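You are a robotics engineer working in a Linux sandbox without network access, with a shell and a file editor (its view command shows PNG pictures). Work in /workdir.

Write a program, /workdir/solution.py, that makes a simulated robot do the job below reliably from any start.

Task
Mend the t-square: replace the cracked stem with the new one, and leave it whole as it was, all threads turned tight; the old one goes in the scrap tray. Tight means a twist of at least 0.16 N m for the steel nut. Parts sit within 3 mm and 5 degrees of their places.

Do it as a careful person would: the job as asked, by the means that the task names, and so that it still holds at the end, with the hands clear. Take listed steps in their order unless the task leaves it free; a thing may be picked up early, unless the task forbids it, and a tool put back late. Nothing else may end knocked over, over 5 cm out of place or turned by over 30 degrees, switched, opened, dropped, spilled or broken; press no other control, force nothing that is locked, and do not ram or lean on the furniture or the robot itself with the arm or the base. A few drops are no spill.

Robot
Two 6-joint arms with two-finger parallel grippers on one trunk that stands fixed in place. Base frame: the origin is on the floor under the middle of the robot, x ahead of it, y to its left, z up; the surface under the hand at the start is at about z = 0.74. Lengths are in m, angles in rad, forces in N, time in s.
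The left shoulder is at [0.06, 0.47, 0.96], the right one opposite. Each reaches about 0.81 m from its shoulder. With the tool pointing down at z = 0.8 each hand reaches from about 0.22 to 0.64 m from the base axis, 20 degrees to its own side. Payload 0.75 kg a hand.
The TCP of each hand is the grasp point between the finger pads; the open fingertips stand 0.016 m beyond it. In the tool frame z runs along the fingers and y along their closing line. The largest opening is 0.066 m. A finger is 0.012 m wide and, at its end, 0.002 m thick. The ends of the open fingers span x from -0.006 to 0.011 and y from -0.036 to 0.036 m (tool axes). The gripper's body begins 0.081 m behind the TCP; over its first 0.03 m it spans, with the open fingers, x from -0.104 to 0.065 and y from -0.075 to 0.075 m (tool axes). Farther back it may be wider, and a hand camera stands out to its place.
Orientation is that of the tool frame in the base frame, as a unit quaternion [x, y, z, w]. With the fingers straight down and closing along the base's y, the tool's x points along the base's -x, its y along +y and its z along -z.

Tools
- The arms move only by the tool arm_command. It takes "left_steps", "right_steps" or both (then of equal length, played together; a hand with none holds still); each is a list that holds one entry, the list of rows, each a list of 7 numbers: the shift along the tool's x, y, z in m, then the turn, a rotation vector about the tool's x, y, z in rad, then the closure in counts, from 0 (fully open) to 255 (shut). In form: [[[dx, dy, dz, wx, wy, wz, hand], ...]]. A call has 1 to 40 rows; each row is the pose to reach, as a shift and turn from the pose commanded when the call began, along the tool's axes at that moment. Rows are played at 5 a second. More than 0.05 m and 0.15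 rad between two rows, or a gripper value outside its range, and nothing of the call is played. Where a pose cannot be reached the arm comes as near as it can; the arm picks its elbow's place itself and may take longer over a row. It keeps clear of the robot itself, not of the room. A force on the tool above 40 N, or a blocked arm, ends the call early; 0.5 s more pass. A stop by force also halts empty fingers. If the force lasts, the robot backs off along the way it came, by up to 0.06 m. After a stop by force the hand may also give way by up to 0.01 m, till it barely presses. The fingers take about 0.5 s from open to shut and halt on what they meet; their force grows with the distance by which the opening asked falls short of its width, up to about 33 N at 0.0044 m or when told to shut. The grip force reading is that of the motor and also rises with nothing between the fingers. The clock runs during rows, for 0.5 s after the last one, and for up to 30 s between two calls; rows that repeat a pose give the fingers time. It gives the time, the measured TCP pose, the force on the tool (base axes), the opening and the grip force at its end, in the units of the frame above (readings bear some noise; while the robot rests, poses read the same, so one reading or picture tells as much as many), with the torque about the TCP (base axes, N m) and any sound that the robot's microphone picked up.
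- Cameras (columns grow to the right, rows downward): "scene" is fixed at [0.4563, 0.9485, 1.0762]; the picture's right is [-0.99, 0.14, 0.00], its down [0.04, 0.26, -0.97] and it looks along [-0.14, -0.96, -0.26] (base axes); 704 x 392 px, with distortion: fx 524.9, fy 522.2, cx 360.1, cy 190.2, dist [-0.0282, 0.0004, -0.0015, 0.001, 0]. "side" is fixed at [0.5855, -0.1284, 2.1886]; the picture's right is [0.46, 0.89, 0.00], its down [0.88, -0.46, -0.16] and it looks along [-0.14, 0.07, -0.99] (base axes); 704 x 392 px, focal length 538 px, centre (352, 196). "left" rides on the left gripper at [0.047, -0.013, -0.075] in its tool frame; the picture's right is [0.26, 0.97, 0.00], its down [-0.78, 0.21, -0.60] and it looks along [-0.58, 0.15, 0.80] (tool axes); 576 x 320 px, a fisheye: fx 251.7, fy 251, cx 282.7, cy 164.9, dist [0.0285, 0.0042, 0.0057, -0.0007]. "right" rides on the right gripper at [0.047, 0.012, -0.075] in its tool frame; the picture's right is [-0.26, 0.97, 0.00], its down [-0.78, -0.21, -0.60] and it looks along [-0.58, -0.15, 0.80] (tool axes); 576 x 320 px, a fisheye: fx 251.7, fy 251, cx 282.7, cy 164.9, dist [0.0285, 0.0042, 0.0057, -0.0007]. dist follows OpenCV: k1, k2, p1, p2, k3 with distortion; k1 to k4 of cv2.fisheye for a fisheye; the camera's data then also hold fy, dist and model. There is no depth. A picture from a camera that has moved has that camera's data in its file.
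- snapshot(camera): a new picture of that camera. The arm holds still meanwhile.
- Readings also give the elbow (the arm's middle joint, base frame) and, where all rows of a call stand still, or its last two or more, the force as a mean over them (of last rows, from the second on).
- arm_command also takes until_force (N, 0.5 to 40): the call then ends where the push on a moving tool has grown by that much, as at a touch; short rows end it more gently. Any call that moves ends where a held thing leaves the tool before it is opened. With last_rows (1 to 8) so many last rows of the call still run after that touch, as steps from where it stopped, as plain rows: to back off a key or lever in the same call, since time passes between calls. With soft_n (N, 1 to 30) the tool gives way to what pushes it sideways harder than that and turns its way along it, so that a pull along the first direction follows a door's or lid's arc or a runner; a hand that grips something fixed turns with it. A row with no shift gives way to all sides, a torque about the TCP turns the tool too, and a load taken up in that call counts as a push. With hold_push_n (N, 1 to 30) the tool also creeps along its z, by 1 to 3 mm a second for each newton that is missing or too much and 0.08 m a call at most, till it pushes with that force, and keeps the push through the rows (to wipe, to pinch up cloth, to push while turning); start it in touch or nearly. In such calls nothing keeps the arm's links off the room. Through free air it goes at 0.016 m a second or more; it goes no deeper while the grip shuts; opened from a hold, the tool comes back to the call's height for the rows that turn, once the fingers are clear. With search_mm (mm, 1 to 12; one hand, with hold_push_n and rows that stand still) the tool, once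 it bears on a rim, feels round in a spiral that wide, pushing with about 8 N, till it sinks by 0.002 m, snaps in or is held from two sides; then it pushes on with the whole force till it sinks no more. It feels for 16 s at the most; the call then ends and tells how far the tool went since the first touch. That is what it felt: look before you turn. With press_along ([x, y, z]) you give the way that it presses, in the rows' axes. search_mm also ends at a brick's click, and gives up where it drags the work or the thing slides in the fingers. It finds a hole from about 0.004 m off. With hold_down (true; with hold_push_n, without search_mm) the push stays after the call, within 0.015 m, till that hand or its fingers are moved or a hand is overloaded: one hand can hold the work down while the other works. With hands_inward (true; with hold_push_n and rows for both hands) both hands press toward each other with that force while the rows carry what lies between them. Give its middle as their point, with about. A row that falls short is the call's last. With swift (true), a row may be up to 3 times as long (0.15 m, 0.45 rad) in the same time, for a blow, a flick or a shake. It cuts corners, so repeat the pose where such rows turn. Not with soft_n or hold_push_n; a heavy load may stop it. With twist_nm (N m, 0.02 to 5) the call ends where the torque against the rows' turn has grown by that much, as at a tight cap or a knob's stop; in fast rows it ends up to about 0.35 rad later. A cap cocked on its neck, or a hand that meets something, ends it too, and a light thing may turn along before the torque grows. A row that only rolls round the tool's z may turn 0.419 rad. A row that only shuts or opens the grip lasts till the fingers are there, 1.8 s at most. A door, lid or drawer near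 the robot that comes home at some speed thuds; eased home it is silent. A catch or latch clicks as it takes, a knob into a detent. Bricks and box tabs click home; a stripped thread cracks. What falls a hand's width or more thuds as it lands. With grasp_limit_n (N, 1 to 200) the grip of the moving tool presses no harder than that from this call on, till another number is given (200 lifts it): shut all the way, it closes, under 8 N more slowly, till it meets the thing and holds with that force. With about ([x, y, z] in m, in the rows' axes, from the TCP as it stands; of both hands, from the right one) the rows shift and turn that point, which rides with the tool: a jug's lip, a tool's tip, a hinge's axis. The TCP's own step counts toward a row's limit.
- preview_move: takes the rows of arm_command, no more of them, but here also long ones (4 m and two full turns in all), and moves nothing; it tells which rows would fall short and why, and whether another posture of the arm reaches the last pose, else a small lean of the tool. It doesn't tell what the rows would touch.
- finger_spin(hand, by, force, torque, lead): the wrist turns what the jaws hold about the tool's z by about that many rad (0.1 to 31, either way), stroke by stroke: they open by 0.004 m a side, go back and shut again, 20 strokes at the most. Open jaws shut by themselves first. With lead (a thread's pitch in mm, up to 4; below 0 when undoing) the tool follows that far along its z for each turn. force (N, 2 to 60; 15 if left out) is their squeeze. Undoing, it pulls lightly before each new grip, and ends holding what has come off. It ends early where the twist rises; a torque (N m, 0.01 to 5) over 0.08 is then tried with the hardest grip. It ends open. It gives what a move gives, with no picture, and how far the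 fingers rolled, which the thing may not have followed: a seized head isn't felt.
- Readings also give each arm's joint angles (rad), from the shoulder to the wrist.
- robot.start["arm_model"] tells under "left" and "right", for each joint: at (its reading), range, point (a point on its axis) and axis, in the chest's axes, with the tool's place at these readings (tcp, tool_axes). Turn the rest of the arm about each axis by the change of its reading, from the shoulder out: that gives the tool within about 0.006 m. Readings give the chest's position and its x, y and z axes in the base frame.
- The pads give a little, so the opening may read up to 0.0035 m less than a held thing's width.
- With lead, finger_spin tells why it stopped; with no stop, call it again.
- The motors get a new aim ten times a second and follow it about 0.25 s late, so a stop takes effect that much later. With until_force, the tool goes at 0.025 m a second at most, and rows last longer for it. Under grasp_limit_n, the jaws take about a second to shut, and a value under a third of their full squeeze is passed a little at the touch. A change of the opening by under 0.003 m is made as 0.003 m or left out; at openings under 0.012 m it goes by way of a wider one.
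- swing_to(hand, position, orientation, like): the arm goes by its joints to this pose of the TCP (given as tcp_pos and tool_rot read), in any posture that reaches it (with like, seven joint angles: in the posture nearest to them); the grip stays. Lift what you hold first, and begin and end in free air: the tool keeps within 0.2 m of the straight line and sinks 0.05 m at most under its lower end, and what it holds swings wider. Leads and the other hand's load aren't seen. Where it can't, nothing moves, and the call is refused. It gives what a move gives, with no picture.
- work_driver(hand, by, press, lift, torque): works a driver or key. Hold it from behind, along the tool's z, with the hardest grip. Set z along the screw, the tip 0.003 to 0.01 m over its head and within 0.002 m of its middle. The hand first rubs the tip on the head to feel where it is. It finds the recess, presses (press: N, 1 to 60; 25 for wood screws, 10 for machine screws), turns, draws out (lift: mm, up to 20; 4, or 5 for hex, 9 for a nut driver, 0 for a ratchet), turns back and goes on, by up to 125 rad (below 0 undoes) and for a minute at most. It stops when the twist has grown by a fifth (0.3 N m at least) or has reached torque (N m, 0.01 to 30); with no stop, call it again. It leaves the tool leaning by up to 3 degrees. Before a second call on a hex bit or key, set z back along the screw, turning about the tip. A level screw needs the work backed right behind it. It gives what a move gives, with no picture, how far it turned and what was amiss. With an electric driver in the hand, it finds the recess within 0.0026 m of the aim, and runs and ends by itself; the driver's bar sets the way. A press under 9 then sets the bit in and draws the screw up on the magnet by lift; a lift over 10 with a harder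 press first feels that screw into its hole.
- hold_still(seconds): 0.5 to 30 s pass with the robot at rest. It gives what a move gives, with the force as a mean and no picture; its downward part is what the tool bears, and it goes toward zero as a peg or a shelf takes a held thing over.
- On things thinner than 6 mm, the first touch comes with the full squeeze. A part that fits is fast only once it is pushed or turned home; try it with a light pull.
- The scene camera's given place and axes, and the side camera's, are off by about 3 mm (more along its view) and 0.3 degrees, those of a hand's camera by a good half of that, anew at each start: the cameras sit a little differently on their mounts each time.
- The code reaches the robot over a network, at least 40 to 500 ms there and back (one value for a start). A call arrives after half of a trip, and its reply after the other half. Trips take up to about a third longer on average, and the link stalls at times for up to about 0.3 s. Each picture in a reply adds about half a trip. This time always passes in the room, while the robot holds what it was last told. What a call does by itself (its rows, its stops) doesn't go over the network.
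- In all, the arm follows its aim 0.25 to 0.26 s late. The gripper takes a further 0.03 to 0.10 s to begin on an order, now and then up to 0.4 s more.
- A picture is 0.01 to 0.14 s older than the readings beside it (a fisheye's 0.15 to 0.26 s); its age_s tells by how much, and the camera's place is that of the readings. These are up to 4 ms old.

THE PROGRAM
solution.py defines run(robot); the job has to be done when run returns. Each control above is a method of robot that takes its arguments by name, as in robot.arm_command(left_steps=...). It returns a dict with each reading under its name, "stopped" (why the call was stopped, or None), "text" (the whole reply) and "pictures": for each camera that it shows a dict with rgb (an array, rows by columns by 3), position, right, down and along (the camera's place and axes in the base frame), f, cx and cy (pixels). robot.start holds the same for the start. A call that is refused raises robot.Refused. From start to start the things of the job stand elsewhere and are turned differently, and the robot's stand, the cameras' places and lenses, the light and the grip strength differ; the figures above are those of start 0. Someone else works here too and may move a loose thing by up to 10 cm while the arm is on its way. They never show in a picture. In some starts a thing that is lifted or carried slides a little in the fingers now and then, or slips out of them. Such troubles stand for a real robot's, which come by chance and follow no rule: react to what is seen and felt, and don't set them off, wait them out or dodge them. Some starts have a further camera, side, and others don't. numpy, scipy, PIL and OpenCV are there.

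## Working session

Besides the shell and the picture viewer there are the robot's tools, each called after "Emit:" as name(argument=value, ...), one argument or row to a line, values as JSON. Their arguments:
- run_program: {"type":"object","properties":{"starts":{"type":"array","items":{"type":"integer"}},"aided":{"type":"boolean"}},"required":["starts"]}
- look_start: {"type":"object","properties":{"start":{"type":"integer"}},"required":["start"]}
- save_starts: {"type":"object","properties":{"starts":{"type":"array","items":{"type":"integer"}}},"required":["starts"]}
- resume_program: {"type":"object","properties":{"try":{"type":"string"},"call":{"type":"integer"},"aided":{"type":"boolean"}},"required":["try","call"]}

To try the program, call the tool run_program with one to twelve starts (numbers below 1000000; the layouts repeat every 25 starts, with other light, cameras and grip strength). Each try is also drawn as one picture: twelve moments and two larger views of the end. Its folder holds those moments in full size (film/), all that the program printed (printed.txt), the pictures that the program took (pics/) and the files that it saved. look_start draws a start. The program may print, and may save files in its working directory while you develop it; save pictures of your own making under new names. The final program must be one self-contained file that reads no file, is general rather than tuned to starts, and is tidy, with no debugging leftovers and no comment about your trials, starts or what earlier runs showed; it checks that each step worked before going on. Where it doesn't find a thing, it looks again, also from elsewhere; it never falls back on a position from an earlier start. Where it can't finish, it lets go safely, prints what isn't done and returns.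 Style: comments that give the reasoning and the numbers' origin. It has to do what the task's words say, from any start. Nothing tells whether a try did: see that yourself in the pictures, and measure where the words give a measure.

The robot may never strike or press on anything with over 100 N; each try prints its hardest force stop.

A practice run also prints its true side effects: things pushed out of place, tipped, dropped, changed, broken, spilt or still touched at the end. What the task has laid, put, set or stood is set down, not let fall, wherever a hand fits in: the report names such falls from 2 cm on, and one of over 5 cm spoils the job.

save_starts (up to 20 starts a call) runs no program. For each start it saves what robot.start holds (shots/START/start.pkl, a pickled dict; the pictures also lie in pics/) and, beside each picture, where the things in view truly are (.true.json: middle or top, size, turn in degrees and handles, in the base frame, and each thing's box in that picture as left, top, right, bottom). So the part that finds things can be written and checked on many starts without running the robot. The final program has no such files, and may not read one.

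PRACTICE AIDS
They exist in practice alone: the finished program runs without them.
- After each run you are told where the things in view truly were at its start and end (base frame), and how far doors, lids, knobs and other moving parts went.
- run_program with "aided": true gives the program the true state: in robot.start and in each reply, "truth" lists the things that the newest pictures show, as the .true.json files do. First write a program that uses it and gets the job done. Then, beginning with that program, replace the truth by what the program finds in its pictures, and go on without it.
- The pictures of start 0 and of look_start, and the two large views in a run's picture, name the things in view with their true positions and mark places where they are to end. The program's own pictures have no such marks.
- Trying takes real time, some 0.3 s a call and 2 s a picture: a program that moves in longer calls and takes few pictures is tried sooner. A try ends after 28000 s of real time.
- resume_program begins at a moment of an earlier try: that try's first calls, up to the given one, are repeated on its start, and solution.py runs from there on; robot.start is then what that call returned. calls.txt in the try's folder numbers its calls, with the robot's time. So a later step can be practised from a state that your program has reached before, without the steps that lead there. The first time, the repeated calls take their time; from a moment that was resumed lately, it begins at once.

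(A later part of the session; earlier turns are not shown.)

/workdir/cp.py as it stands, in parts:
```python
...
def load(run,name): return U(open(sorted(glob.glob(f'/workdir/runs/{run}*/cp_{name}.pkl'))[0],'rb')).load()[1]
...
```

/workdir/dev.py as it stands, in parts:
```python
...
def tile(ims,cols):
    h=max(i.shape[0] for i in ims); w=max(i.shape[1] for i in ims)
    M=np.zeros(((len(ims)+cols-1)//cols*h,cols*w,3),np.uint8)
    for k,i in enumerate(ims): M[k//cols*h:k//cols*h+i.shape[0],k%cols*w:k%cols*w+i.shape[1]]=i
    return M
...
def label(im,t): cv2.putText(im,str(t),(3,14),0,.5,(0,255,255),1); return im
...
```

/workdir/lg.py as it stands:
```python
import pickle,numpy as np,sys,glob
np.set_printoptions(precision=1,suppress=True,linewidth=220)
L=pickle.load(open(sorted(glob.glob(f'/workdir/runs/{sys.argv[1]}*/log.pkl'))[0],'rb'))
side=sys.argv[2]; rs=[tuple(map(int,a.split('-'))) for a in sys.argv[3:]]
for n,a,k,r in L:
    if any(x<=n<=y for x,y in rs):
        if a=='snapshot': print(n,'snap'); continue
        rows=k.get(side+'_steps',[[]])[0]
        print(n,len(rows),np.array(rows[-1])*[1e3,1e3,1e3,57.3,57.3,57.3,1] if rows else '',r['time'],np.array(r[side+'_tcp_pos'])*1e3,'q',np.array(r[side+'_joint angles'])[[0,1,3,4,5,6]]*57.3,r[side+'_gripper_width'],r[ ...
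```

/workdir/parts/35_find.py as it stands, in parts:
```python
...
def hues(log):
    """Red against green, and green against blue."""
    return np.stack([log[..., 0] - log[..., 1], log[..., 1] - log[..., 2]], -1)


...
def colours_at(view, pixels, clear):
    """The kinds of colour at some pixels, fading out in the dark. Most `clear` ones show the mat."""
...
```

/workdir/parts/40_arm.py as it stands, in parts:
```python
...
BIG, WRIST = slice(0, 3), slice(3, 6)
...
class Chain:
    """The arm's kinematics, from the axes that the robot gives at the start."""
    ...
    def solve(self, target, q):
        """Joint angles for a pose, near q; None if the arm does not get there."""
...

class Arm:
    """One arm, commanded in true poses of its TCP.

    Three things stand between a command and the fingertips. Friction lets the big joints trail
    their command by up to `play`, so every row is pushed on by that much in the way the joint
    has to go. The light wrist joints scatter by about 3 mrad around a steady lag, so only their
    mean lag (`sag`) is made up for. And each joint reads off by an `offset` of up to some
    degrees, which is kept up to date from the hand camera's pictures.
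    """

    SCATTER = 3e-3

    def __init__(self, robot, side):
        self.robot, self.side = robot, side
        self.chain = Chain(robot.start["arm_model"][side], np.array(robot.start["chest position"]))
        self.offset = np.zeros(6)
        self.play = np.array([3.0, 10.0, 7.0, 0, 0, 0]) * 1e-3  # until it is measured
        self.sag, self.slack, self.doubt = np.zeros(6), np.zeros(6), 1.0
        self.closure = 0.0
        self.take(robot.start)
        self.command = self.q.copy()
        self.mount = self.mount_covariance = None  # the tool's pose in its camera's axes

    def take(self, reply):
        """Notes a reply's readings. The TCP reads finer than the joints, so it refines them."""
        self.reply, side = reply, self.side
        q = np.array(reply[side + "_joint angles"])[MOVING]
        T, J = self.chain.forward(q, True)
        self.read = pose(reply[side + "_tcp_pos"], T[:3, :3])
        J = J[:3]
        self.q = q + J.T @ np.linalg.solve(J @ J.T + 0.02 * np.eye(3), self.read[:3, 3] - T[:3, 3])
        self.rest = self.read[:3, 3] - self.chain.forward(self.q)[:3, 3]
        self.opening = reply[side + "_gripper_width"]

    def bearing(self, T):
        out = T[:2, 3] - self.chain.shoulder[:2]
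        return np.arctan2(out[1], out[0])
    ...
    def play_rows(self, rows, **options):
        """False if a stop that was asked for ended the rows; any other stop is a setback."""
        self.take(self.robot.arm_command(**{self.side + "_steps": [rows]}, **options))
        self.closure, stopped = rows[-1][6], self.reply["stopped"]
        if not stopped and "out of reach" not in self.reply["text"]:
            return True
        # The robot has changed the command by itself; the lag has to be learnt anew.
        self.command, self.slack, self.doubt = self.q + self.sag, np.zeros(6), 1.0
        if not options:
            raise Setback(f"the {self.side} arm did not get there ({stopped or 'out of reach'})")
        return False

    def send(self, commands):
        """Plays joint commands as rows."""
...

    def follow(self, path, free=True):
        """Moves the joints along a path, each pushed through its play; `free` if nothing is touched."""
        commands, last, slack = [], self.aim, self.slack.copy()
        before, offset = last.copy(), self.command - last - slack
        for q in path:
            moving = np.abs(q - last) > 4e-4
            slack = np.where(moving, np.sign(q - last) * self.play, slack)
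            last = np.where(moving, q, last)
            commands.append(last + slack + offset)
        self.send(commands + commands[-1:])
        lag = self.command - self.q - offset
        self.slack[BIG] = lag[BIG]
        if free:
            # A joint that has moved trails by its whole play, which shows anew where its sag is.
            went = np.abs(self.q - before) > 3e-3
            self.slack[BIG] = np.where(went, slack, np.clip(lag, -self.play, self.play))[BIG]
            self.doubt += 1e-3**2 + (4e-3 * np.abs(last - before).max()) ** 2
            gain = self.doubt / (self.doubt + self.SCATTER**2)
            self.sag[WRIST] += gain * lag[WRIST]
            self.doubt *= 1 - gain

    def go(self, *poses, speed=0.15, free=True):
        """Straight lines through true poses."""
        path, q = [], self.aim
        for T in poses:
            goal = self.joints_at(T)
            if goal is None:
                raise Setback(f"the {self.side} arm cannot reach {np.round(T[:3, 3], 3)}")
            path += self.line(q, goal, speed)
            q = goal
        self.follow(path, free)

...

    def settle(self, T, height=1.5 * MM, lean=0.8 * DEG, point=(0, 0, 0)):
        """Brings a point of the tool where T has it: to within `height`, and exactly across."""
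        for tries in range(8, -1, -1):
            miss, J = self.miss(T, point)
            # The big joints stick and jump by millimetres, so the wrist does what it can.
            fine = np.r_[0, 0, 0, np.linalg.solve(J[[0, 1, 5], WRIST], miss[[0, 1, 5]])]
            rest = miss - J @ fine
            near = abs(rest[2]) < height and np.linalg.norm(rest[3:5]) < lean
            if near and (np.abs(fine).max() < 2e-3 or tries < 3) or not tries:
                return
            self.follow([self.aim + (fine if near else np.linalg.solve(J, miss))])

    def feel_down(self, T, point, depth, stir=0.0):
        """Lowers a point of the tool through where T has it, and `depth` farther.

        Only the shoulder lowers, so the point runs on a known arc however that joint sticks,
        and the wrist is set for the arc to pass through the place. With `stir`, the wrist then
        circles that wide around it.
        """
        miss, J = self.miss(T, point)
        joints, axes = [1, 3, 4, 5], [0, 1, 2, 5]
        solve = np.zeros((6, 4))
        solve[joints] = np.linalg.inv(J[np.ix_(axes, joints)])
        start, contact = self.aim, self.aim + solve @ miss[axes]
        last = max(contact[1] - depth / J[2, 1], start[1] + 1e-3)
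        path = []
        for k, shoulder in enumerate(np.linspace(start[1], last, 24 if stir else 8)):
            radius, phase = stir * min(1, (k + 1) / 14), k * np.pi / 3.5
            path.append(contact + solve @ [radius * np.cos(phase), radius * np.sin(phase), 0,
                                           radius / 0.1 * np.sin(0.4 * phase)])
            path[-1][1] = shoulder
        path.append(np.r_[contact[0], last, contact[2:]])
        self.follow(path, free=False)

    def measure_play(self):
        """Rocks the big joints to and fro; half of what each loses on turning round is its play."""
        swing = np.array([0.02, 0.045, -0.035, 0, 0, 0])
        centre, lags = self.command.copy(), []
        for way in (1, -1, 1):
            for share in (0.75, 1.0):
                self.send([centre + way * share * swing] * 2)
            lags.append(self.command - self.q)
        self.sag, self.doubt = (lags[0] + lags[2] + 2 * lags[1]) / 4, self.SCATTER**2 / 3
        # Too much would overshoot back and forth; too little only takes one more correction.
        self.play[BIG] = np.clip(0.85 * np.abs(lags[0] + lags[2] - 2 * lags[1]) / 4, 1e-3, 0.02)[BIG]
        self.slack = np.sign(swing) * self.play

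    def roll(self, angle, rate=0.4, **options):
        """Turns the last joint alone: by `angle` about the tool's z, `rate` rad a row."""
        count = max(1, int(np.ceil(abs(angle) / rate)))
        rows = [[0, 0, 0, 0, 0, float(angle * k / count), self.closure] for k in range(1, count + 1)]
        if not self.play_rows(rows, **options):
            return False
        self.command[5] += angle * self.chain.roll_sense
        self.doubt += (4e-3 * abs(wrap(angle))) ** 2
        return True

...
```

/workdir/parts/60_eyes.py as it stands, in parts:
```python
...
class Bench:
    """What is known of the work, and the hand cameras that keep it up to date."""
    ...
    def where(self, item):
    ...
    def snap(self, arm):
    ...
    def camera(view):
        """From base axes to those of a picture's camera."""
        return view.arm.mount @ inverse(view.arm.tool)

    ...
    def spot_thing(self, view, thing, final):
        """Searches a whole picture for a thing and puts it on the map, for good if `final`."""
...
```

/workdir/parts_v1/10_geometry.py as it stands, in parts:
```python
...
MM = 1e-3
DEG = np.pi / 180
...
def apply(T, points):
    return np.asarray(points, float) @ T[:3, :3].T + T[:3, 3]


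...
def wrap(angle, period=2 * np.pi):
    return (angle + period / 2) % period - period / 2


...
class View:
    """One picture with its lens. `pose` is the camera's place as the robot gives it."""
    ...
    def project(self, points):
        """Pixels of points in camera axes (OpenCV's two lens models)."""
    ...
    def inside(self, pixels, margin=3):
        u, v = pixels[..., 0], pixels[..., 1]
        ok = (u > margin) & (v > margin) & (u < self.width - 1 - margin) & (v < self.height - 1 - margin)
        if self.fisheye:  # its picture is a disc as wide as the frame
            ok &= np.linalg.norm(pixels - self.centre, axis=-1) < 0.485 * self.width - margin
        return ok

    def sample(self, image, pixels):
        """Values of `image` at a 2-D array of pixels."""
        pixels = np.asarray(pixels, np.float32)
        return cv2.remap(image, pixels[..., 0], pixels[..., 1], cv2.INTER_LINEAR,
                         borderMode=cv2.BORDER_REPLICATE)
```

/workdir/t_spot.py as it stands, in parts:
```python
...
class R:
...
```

```bash
cd /workdir && python3 - <<'EOF'
import re
p='parts/40_arm.py'; s=open(p).read()
a=s.index('class Arm:'); b=s.index('    def take(self, reply):')
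s=s[:a]+'''class Arm:
    """One arm, commanded in true poses of its TCP.

    Three things stand between a command and the fingertips. The joints hang below their command
    by a `sag`. Friction lets the big ones trail it by a further `play`, against the way they go;
    the light wrist joints only scatter by about 3 mrad. Both are learnt from every free move and
    added to the commands. And each joint reads off by an `offset` of up to some degrees, which is
    kept up to date from the hand camera's pictures.
    """

    SCATTER = 3e-3

    def __init__(self, robot, side):
        self.robot, self.side = robot, side
        self.chain = Chain(robot.start["arm_model"][side], np.array(robot.start["chest position"]))
        self.offset = np.zeros(6)
        # For each joint a small Kalman filter over sag and play, begun with typical values in mrad.
        self.lag = np.c_[np.zeros(6), [2.5, 11, 6, 0, 0, 0]] * 1e-3
        self.lag_covariance = np.array([np.diag([10, play]) ** 2 for play in (1.5, 4, 3, 0, 0, 0)]) * 1e-6
        self.closure = 0.0
        self.take(robot.start)
        self.command = self.q.copy()
        self.mount = None  # the tool's pose in its camera's axes

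    @property
    def sag(self):
        return self.lag[:, 0]

'''+s[b:]
a=s.index('        # The robot has changed the command by itself'); b=s.index('        if not options:')
s=s[:a]+'''        # The robot has changed the command by itself; the sag has to be learnt anew.
        self.command = self.q + self.sag
        self.lag_covariance[:, 0, 0] += 0.01**2
'''+s[b:]
a=s.index('    def follow(self'); b=s.index('    def go(self')
s=s[:a]+'''    def follow(self, path, free=True):
        """Moves the joints along a path, each pushed through its play; `free` if nothing is touched."""
        commands, start, last, way = [self.command], self.aim, self.aim, np.zeros(6)
        for q in path:
            moving = np.abs(q - last) > 4e-4
            way, last = np.where(moving, np.sign(q - last), way), np.where(moving, q, last)
            # The whole play would overshoot half of the time; a little less only falls short.
            commands.append(np.where(moving, q + self.sag + 0.9 * way * self.lag[:, 1], commands[-1]))
        self.send(commands[1:] + commands[-1:])
        travel = np.abs(last - start)
        for joint, (lag, P) in enumerate(zip(self.lag, self.lag_covariance)):
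            big = joint < 3
            # Both change with the posture: by about 1.5 and 0.2 % of the joints' travel.
            change = np.array([0.015, 0.002]) * travel[BIG].max() if big else np.array([0.004 * travel.max(), 0])
            P += np.diag(change**2 + [1e-3**2, 0])
            if free and (way[joint] or not big):
                H = np.array([1, way[joint]])
                gain = P @ H / (H @ P @ H + self.SCATTER**2)
                lag += gain * (self.command[joint] - self.q[joint] - H @ lag)
                lag[1] = np.clip(lag[1], 0, 0.025)
                P -= np.outer(gain, H @ P)

    def relax(self):
        """Commands the joints to where they are, so that the hand neither presses nor springs back."""
        self.send([self.q + self.sag])

'''+s[b:]
a=s.index('    def settle(self'); b=s.index('    def feel_down(self')
s=s[:a]+'''    def settle(self, T, height=1.5 * MM, lean=0.8 * DEG, point=(0, 0, 0)):
        """Brings a point of the tool where T has it: to within `height`, and exactly across."""
        for tries in range(8):
            miss, J = self.miss(T, point)
            ease = 1 + tries / 7
            # The big joints stick and jump by millimetres, so as few of them are moved as will do.
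            for joints, axes in (([3, 4, 5], [0, 1, 5]), ([1, 3, 4, 5], [0, 1, 2, 5]), (range(6), range(6))):
                step = np.zeros(6)
                step[joints] = np.linalg.solve(J[np.ix_(axes, joints)], miss[axes])
                rest = miss - J @ step
                if abs(rest[2]) < ease * height and np.linalg.norm(rest[3:5]) < ease * lean:
                    break
            if not step[BIG].any() and np.abs(step).max() < ease * 2e-3:
                return
            self.follow([self.aim + step])

'''+s[b:]
a=s.index('    def measure_play(self'); b=s.index('    def roll(self')
s=s[:a]+s[b:]
s=s.replace("        self.doubt += (4e-3 * abs(wrap(angle))) ** 2\n","        self.lag_covariance[WRIST, 0, 0] += (0.004 * wrap(angle)) ** 2\n")
open(p,'w').write(s)
EOF
grep -n "spot\|look " runs/016*/notes.txt | head -50; cat dev.py
```

```text
2:[16] spot setting jig [0.53 0.05] -108 0.84 428
3:[16] spot setting jig [ 0.44 -0.21] 72 0.49 159
4:[16] spot setting jig [ 0.52 -0.21] 92 0.51 165
5:[16] spot setting jig [0.53 0.1 ] -104 0.31 164
6:[18] spot setting jig [0.52 0.05] -104 0.81 419
7:[18] spot setting jig [ 0.45 -0.22] 76 0.46 143
8:[18] spot setting jig [0.55 0.15] -104 0.30 118
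9:[18] spot setting jig [ 0.44 -0.26] 76 0.43 125
10:[20] spot scrap tray [0.51 0.21] -176 0.99 88
11:[20] spot scrap tray [0.51 0.21] 4 0.99 89
12:[20] spot scrap tray [0.56 0.21] 4 0.37 49
13:[20] spot scrap tray [0.56 0.22] -176 0.37 49
14:[22] spot scrap tray [0.51 0.21] 4 0.93 87
15:[22] spot scrap tray [0.51 0.21] -176 0.92 86
16:[22] spot scrap tray [0.56 0.21] -176 0.48 52
17:[22] spot scrap tray [0.56 0.21] 4 0.44 48
19:[24] spot spare stem board [ 0.62 -0.43] 172 0.77 219
20:[24] spot spare stem board [ 0.34 -0.39] -8 0.51 156
21:[24] spot spare stem board [ 0.67 -0.43] 172 0.48 135
22:[24] spot spare stem board [ 0.25 -0.38] -8 0.68 154
23:[26] spot spare stem board [ 0.75 -0.68] 152 0.00 0
24:[26] spot spare stem board [ 0.52 -0.56] -28 0.00 0
25:[26] spot spare stem board [ 0.63 -0.79] 108 0.00 0
26:[26] spot spare stem board [ 0.55 -0.54] -72 0.11 8
27:[28] spot spare stem board [ 0.61 -0.42] 172 0.83 177
28:[28] spot spare stem board [ 0.35 -0.39] -4 0.69 154
29:[28] spot spare stem board [0.55 0.04] -112 0.45 140
30:[28] spot spare stem board [ 0.58 -0.41] -32 0.16 27
31:[30] spot spare stem board [ 0.74 -0.67] 152 0.04 2
32:[30] spot spare stem board [ 0.51 -0.55] -28 0.00 0
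33:[30] spot spare stem board [ 0.63 -0.79] 108 0.00 0
34:[30] spot spare stem board [ 0.55 -0.54] -72 0.00 0
35:[32] spot spare stem board [ 0.58 -0.42] 172 0.72 178
36:[32] spot spare stem board [ 0.63 -0.44] 168 0.70 181
37:[32] spot spare stem board [ 0.34 -0.37] -12 0.72 184
38:[32] spot spare stem board [ 0.72 -0.42] 176 0.59 124
39:[34] spot spare stem board [ 0.62 -0.43] 172 0.66 261
40:[34] spot spare stem board [ 0.73 -0.68] 152 0.00 0
41:[34] spot spare stem board [ 0.5  -0.56] -28 0.00 0
42:[34] spot spare stem board [ 0.62 -0.8 ] 108 0.00 0
43:[36] look setting jig 0.86 403/390  [4.67 7.22 2.66] [ 0.32 -0.44  5.65] off [-0.23 -0.49  0.59  0.42  0.37 -3.66]
44:[38] look setting jig 0.29 4/14  [0. 0. 0.] [0. 0. 0.] off [-0.63 -0.38 -0.43  1.4   0.58 -3.44]
45:[40] look setting jig 0.89 464/511  [-5.62  0.65 -2.2 ] [-0.88 -0.12  0.05] off [-1.33 -0.5   0.17  2.05  0.7  -3.76]
47:[43] look setting jig 0.76 286/375  [ 4.64 -0.87 -3.06] [0.18 0.31 0.11] off [-0.69  0.03 -0.27  1.71  0.62 -2.21]
48:[45] look setting jig 0.77 259/357  [-0.05 -0.07  0.03] [-0.04  0.04 -0.02] off [-0.69  0.04 -0.31  1.69  0.7  -2.21]
49:[52] look setting jig 0.80 247/332  [-0.31  0.04  0.07] [-0.01  0.02  0.07] off [-0.72 -0.09 -0.05  1.68  0.59 -2.18]
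51:[54] look setting jig 0.78 234/329  [-0.29 -0.67 -0.41] [0.01 0.17 1.36] off [-0.66 -0.16  0.17  1.54  0.56 -2.01]
53:[56] look setting jig 0.77 236/324  [-0.09  0.11 -0.03] [-0.01  0.03  0.23] off [-0.66 -0.14  0.14  1.53  0.59 -2.01]
55:[58] look setting jig 0.77 240/337  [-0.07 -0.22  0.15] [0.03 0.01 0.33] off [-0.65 -0.15  0.13  1.49  0.61 -1.97]
57:[60] look setting jig 0.75 225/345  [-0.03 -0.12  0.04] [-0.05 -0.05  0.3 ] off [-0.67 -0.17  0.16  1.57  0.6  -2.02]
import glob,pickle,json,sys,time
def load_parts(upto='99'):
    g=globals()
    for f in sorted(glob.glob('/workdir/parts/*.py')):
        if f.split('/')[-1][:2]<=upto: exec(compile(open(f).read(),f,'exec'),g)
load_parts()
np.set_printoptions(precision=2,suppress=True,linewidth=200)
def tool_of(r,side): return pose(r[side+'_tcp_pos'],Rotation.from_quat(r[side+'_tool_rot']).as_matrix())
def gam(rgb,g=0.6): return np.ascontiguousarray((255*(np.asarray(rgb)[...,::-1]/255.)**g).astype(np.uint8))
def tile(ims,cols):
    h=max(i.shape[0] for i in ims); w=max(i.shape[1] for i in ims)
    M=np.zeros(((len(ims)+cols-1)//cols*h,cols*w,3),np.uint8)
    for k,i in enumerate(ims): M[k//cols*h:k//cols*h+i.shape[0],k%cols*w:k%cols*w+i.shape[1]]=i
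    return M
def start_truth(s):
    th={}
    for f in glob.glob(f'/workdir/shots/{s}/pics/*.true.json'):
        for t in json.load(open(f))['things']:
            if 'centre' in t: th[t['name']]=t
    return th
def rectify(V,T,z,x0,x1,y0,y1,s=5,g=0.5,grid=10):
    X,Y=np.meshgrid(np.arange(x0,x1,1/s),np.arange(y1,y0,-1/s))
    P=np.stack([X,Y,np.full_like(X,z)],-1)*MM
    im=gam(V.sample(V.rgb,V.project(apply(T,P))),g)
    for x in range(int(np.ceil(x0/grid))*grid,x1,grid):
        for y in range(int(np.ceil(y0/grid))*grid,y1,grid):
            cv2.circle(im,(int((x-x0)*s),int((y1-y)*s)),1,(255,255,0),-1)
        if x%20==0: cv2.putText(im,str(x),(int((x-x0)*s)-8,12),0,.4,(255,0,255))
    for y in range(int(np.ceil(y0/grid))*grid,y1,grid):
        if y%20==0: cv2.putText(im,str(y),(0,int((y1-y)*s)+4),0,.4,(255,0,255))
    return im
def draw(V,fs,s=1.6):
    im=cv2.resize(gam(V.rgb),None,fx=s,fy=s,interpolation=cv2.INTER_CUBIC)
    for f in (fs if isinstance(fs,list) else [fs]):
      if f.count:
        for p,ok in zip(f.edges.pixels,f.found): cv2.circle(im,tuple(((p+.5)*s*16-8).astype(int)),14,(0,255,0) if ok else (0,0,255),-1,cv2.LINE_AA,4)
    return im
def keeps(d):
    out={}
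    for n,name,rgb,att,mount,opening,T,*e in pickle.load(open(sorted(glob.glob(f'/workdir/runs/{d}*/keep.pkl'))[0],'rb')):
        if n not in out:
            V=View.__new__(View); V.__dict__.update(att); V.rgb=rgb.astype(np.float32); V.log=np.log(cv2.GaussianBlur(V.rgb,(0,0),0.6)+6); V.fits=[]; out[n]=V
        V=out[n]; V.mount,V.opening,V.T,V.name=mount,opening,T,name; V.fits.append((name,T,e[0] if e else None))
    return out
def label(im,t): cv2.putText(im,str(t),(3,14),0,.5,(0,255,255),1); return im
def shown(V,s=1.0,g=.7):
    im=cv2.resize(gam(V.rgb,g),None,fx=s,fy=s,interpolation=cv2.INTER_CUBIC)
    for k,(name,T,e) in enumerate(V.fits):
        if e is not None:
            for p,ok in zip(*e): cv2.circle(im,tuple(((p+.5)*s*16-8).astype(int)),12,[(0,255,0),(255,255,0),(255,128,0)][k%3] if ok else (0,0,255),-1,cv2.LINE_AA,4)
    return im
def note(*a): pass
def keep(*a): pass
```

```bash
cd /workdir && ls runs/016*/ runs/016*/pics | head -40; python3 lg.py 016 right 22-34
```

```text
runs/016_start54/:
calls.txt
cp_s0.pkl
cp_s1.pkl
film
film.png
keep.pkl
log.pkl
notes.txt
pics
printed.txt
solution.py

runs/016_start54/pics:
000_left.json
000_left.png
000_right.json
000_right.png
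000_scene.json
000_scene.png
000_side.json
000_side.png
019_left.json
019_left.png
022_left.json
022_left.png
024_left.json
024_left.png
027_left.json
027_left.png
029_right.json
029_right.png
032_right.json
032_right.png
034_right.json
034_right.png
037_right.json
037_right.png
039_right.json
039_right.png
22 snap
23 6 [-59.7 -97.1  39.9  -0.1   0.5 -10.    0. ] 35.5 [ 403.8 -315.6  980.1] q [24.1  5.2 99.   0.2 76.  13.1] 0.0661 [-0.4, 0.7, 2.0] -0.01 
24 snap
25 6 [  -6.3 -100.2   36.1   -0.1   -0.     6.8    0. ] 39.0 [ 427.7 -410.4  941.9] q [  9.    6.7 104.6   0.3  69.    4.6] 0.0661 [0.1, 0.7, 1.5] -0.02 
26 snap
27 7 [-75.2  99.5 -42.9  -0.   -1.2  -5.5   0. ] 42.5 [ 493.8 -309.4  981.8] q [20.2 21.1 75.9  0.4 82.6 10.6] 0.0661 [-5.1, -1.2, -1.4] -0.01 
28 snap
29 7 [ 91.5 -83.4  34.2   0.3   0.2   5.    0. ] 46.3 [ 421.2 -402.8  943.9] q [ 10.4   5.8 105.4   0.2  69.3   5.4] 0.0661 [4.4, 1.4, -0.1] 0.08 
30 snap
31 8 [-44.  165.8 -34.2  -0.1  -0.2  -9.8   0. ] 50.0 [ 448.4 -236.5  979.7] q [31.1 19.5 78.9 -0.2 81.6 16.5] 0.0661 [-4.5, -2.7, -1.6] 0.0 
32 snap
33 8 [  80.1 -159.7   33.6    0.    -0.    10.3    0. ] 53.9 [ 414.3 -411.1  942.2] q [  9.4   4.3 107.7   0.1  68.2   5.1] 0.0661 [4.7, 0.8, 0.2] 0.01 
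34 snap
```

```bash
cd /workdir && python3 - <<'EOF'
from dev import *
fs=sorted(glob.glob('runs/016*/pics/*_right.png'))[1:7]
print(fs)
cv2.imwrite('v/a.png',tile([label(cv2.imread(f),f[-13:]) for f in fs],3))
EOF
```

```text
['runs/016_start54/pics/029_right.png', 'runs/016_start54/pics/032_right.png', 'runs/016_start54/pics/034_right.png', 'runs/016_start54/pics/037_right.png', 'runs/016_start54/pics/039_right.png', 'runs/016_start54/pics/042_right.png']
```

View /workdir/v/a.png

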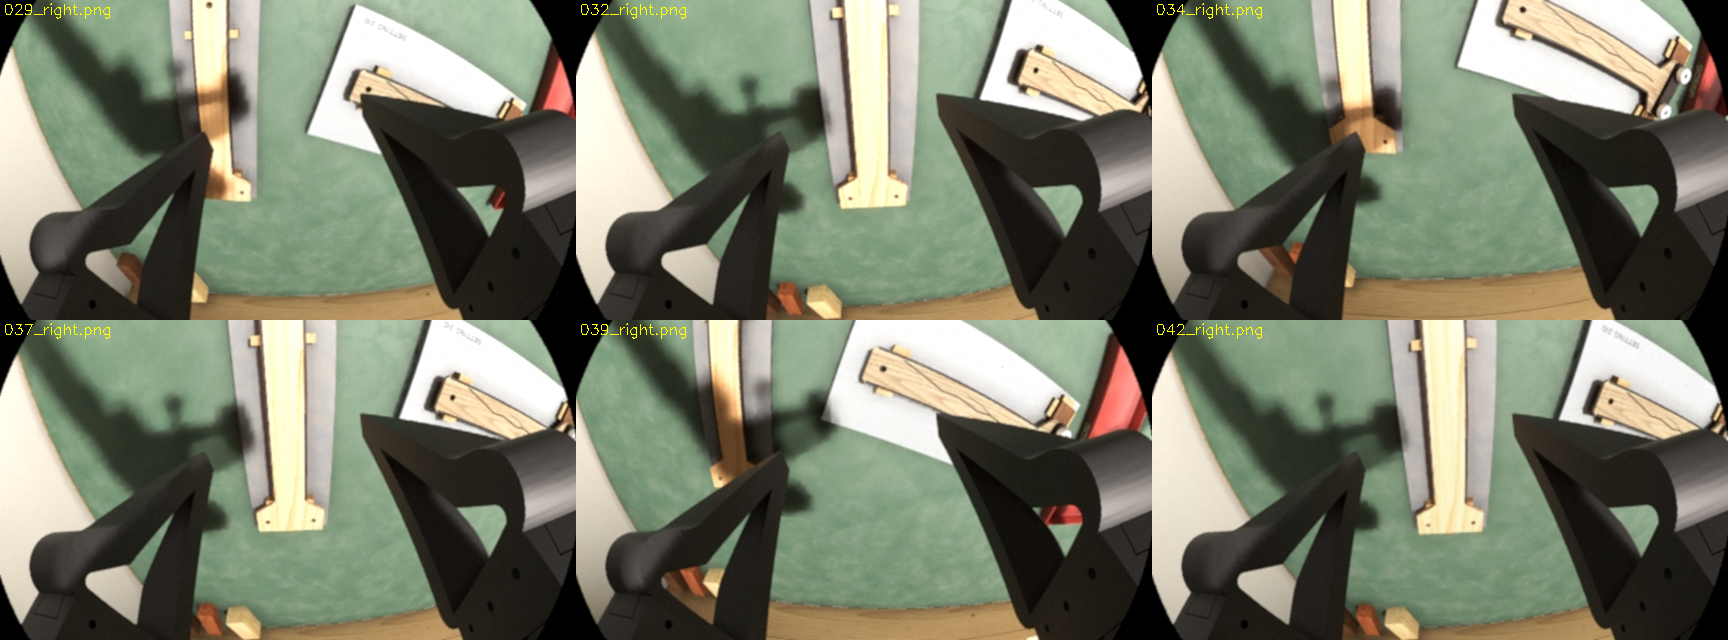

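```bash
cd /workdir && python3 - <<'EOF'
from dev import *
ims=[]
for n in (29,32,34):
    f=glob.glob('runs/016*/pics/%03d_right.png'%n)[0]
    d=json.load(open(f[:-3]+'json')); d['rgb']=cv2.imread(f)[...,::-1]
    V=View(d)
    px=np.stack(np.meshgrid(np.arange(V.width),np.arange(V.height)),-1).astype(float)
    clear=V.inside(px)&(V.rgb.mean(-1)>70)
    k=colours_at(V,px,clear)
    ims.append((k@np.array([[0,200,0],[200,200,200],[0,200,255],[0,0,255]])).astype(np.uint8))
    if n==32: print(V.rgb[60,290],V.rgb[120,300],V.rgb[60,330],V.rgb[150,325],V.rgb[60,255],V.rgb[100,380],V.rgb[20,480],V.rgb[70,470])
cv2.imwrite('v/a.png',tile(ims,3))
EOF
cat t_spot.py
```

```text
[254. 255. 226.] [255. 255. 215.] [221. 214. 209.] [194. 190. 187.] [211. 205. 199.] [55. 56. 46.] [255. 255. 255.] [255. 235. 190.]
from dev import *
import dev
class R:
    def __init__(s,n): s.start=pickle.load(open(f'shots/{n}/start.pkl','rb'))
    def snapshot(s,camera): return s.start
LOG=[]
dev.note=lambda *a: LOG.append(a)
def truth(s):
    th=start_truth(s%25); th.update(start_truth(s)); 
    if 'scrap tray' not in th:
        for k in (s+25,s%25+25,s%25):
            th={**start_truth(k),**th}
    out={}
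    for name,key,off in (('setting jig','clamp strip',0),('scrap tray','scrap tray',0),('spare stem board','new stem',-.134)):
        if key in th: c=th[key]; out[name]=flat_pose(*c['centre'][:2],MAT,c['yaw']*DEG)@pose((off,0,0))
    return out
if __name__=='__main__':
  for s in range(int(sys.argv[1]),int(sys.argv[2])):
    b=Bench(R(s)); tr=truth(s); line=f'{s:2d}'; t0=time.time()
    for arm,things in ((b.left,(b.jig,b.tray)),(b.right,(b.board,))):
        v=b.snap(arm)
        for th in things:
            LOG.clear(); ok=b.spot_thing(v,th); sup=' '.join(a[-1].replace(' ','/') for a in LOG)
            if ok and th.name in tr:
                g=gap(tr[th.name]@pose(th.shape.points.mean(0)),b.where(th)@pose(th.shape.points.mean(0))); 
                line+=f' | {th.name[:5]} {g[0]*1e3:4.0f} {g[1]*1e3:4.0f} {wrap(g[5],np.pi if th is b.tray else 2*np.pi)/DEG:5.1f} [{sup}]'
            else: line+=f' | {th.name[:5]} {ok} [{sup}]'
    print(line,'%.0fs'%(time.time()-t0),flush=True)
```

View /workdir/v/a.png

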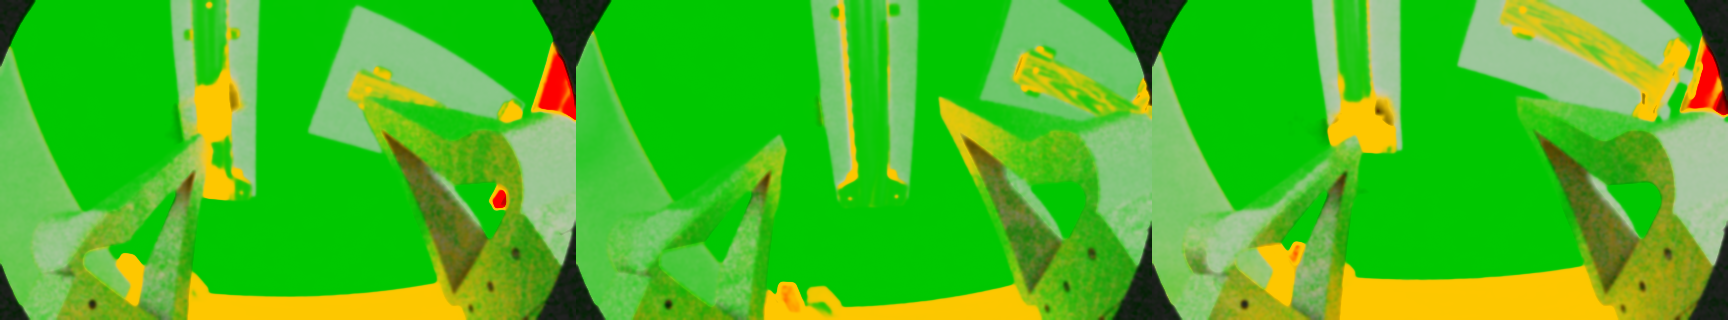

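```bash
cd /workdir && cat > t_hue.py <<'EOF'
from t_spot import *
def med(v,b,T,pts):
    px=v.project(apply(b.camera(v)@T,np.array(pts,float)*MM))[None]
    ok=(v.inside(px)&(v.sample(v.hidden,px)==0))[0]
    c=v.sample(v.rgb,px)[0][ok]
    if len(c)<5: return np.zeros(3)
    c=c[c.mean(1)>=np.median(c.mean(1))]
    return np.median(c,0)
for s in range(0,40,2):
    b=Bench(R(s)); line=f'{s:2d}'
    for arm,th in ((b.left,b.jig),(b.right,b.board)):
        v=b.snap(arm)
        if not b.spot_thing(v,th,True): line+=' | none'; continue
        T=b.where(th); w=90 if th is b.jig else 55; z=28 if th is b.jig else 20
        xs=range(50,220,5)
        for name,c in (('mat',med(v,b,T,[(x,y,0) for x in xs for y in (-w-20,w+20)])),('grey',med(v,b,T,[(x,y,10) for x in xs for y in (-w+12,w-12)])),('wood',med(v,b,T,[(x,y,z+5) for x in xs for y in (-8,8)]))):
            h=hues(np.log(c+6)); line+=f' {name} {c.max():3.0f} {h[0]:5.2f} {h[1]:5.2f}'
        line+=' |'
    print(line,flush=True)
EOF
python3 t_hue.py
```

```text
 0 mat  72 -0.18  0.16 grey 217 -0.01 -0.01 wood 198  0.15  0.20 | mat 122 -0.21  0.14 grey 144 -0.01 -0.03 wood 205  0.26  0.36 |
 2 mat 141 -0.24  0.19 grey 217 -0.04  0.02 wood   0  0.00  0.00 | mat 151 -0.24  0.18 grey 164 -0.04  0.02 wood 154  0.26  0.41 |
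 4 mat 127 -0.21  0.16 grey 193 -0.02 -0.00 wood   0  0.00  0.00 | mat 160 -0.16  0.20 grey 177  0.04  0.03 wood 255  0.10  0.35 |
 6 | none mat 133 -0.19  0.20 grey 152  0.02  0.03 wood 157  0.32  0.44 |
 8 mat 166 -0.17  0.21 grey 234  0.00  0.05 wood  98  0.18  0.32 | mat 171 -0.20  0.21 grey 140 -0.02  0.07 wood 251  0.20  0.40 |
10 mat 158 -0.19  0.18 grey 229 -0.02  0.03 wood 216  0.13  0.25 | mat 103 -0.18  0.20 grey  50  0.09  0.16 wood 134  0.30  0.44 |
12 mat 154 -0.23  0.15 grey 233 -0.04 -0.01 wood   0  0.00  0.00 | mat 150 -0.26  0.16 grey 178 -0.05 -0.01 wood 255  0.08  0.30 |
14 mat 149 -0.21  0.25 grey 228  0.00  0.06 wood 219  0.15  0.28 | mat 164 -0.19  0.23 grey 190  0.02  0.06 wood 255  0.05  0.37 |
16 mat   0  0.00  0.00 grey 251 -0.04  0.04 wood 252  0.10  0.23 | | none
18 mat 186 -0.17  0.24 grey 255  0.00 -0.00 wood   0  0.00  0.00 | mat  91 -0.19  0.28 grey  78  0.04  0.11 wood  89  0.30  0.52 |
20 mat 164 -0.21  0.18 grey 244 -0.04  0.03 wood   0  0.00  0.00 | mat 115 -0.22  0.23 grey  43  0.06  0.17 wood  93  0.32  0.52 |
22 mat 147 -0.22  0.14 grey 228 -0.02 -0.01 wood 219  0.13  0.18 | mat 158 -0.23  0.16 grey 173 -0.03 -0.01 wood 254  0.14  0.33 |
24 mat 191 -0.15  0.18 grey 254  0.00 -0.00 wood 255  0.09  0.24 | mat 162 -0.17  0.23 grey 180  0.02  0.07 wood 255  0.02  0.26 |
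26 mat 154 -0.16  0.16 grey 219 -0.02  0.03 wood 207  0.14  0.23 | mat 118 -0.24  0.20 grey  91 -0.01  0.05 wood 186  0.26  0.41 |
28 mat 125 -0.23  0.21 grey  69 -0.01  0.06 wood 182  0.14  0.23 | mat 125 -0.26  0.20 grey 136 -0.03  0.03 wood 240  0.15  0.34 |
30 mat 181 -0.27  0.12 grey 255 -0.07  0.00 wood 228  0.04  0.19 | mat 182 -0.26  0.14 grey 192 -0.07 -0.01 wood 166  0.22  0.41 |
32 | none mat 137 -0.23  0.16 grey 128 -0.01 -0.00 wood 248  0.16  0.30 |
34 mat 176 -0.21  0.12 grey 246 -0.04 -0.00 wood 230  0.10  0.20 | mat 154 -0.29  0.14 grey  63 -0.05 -0.00 wood  88  0.25  0.43 |
36 mat 143 -0.22  0.16 grey 215 -0.04  0.00 wood   0  0.00  0.00 | mat  81 -0.20  0.19 grey  75  0.03  0.02 wood 245  0.17  0.32 |
38 mat 162 -0.19  0.18 grey 237 -0.02  0.01 wood   0  0.00  0.00 | mat 123 -0.19  0.25 grey 192  0.02  0.06 wood 222  0.29  0.46 |
```

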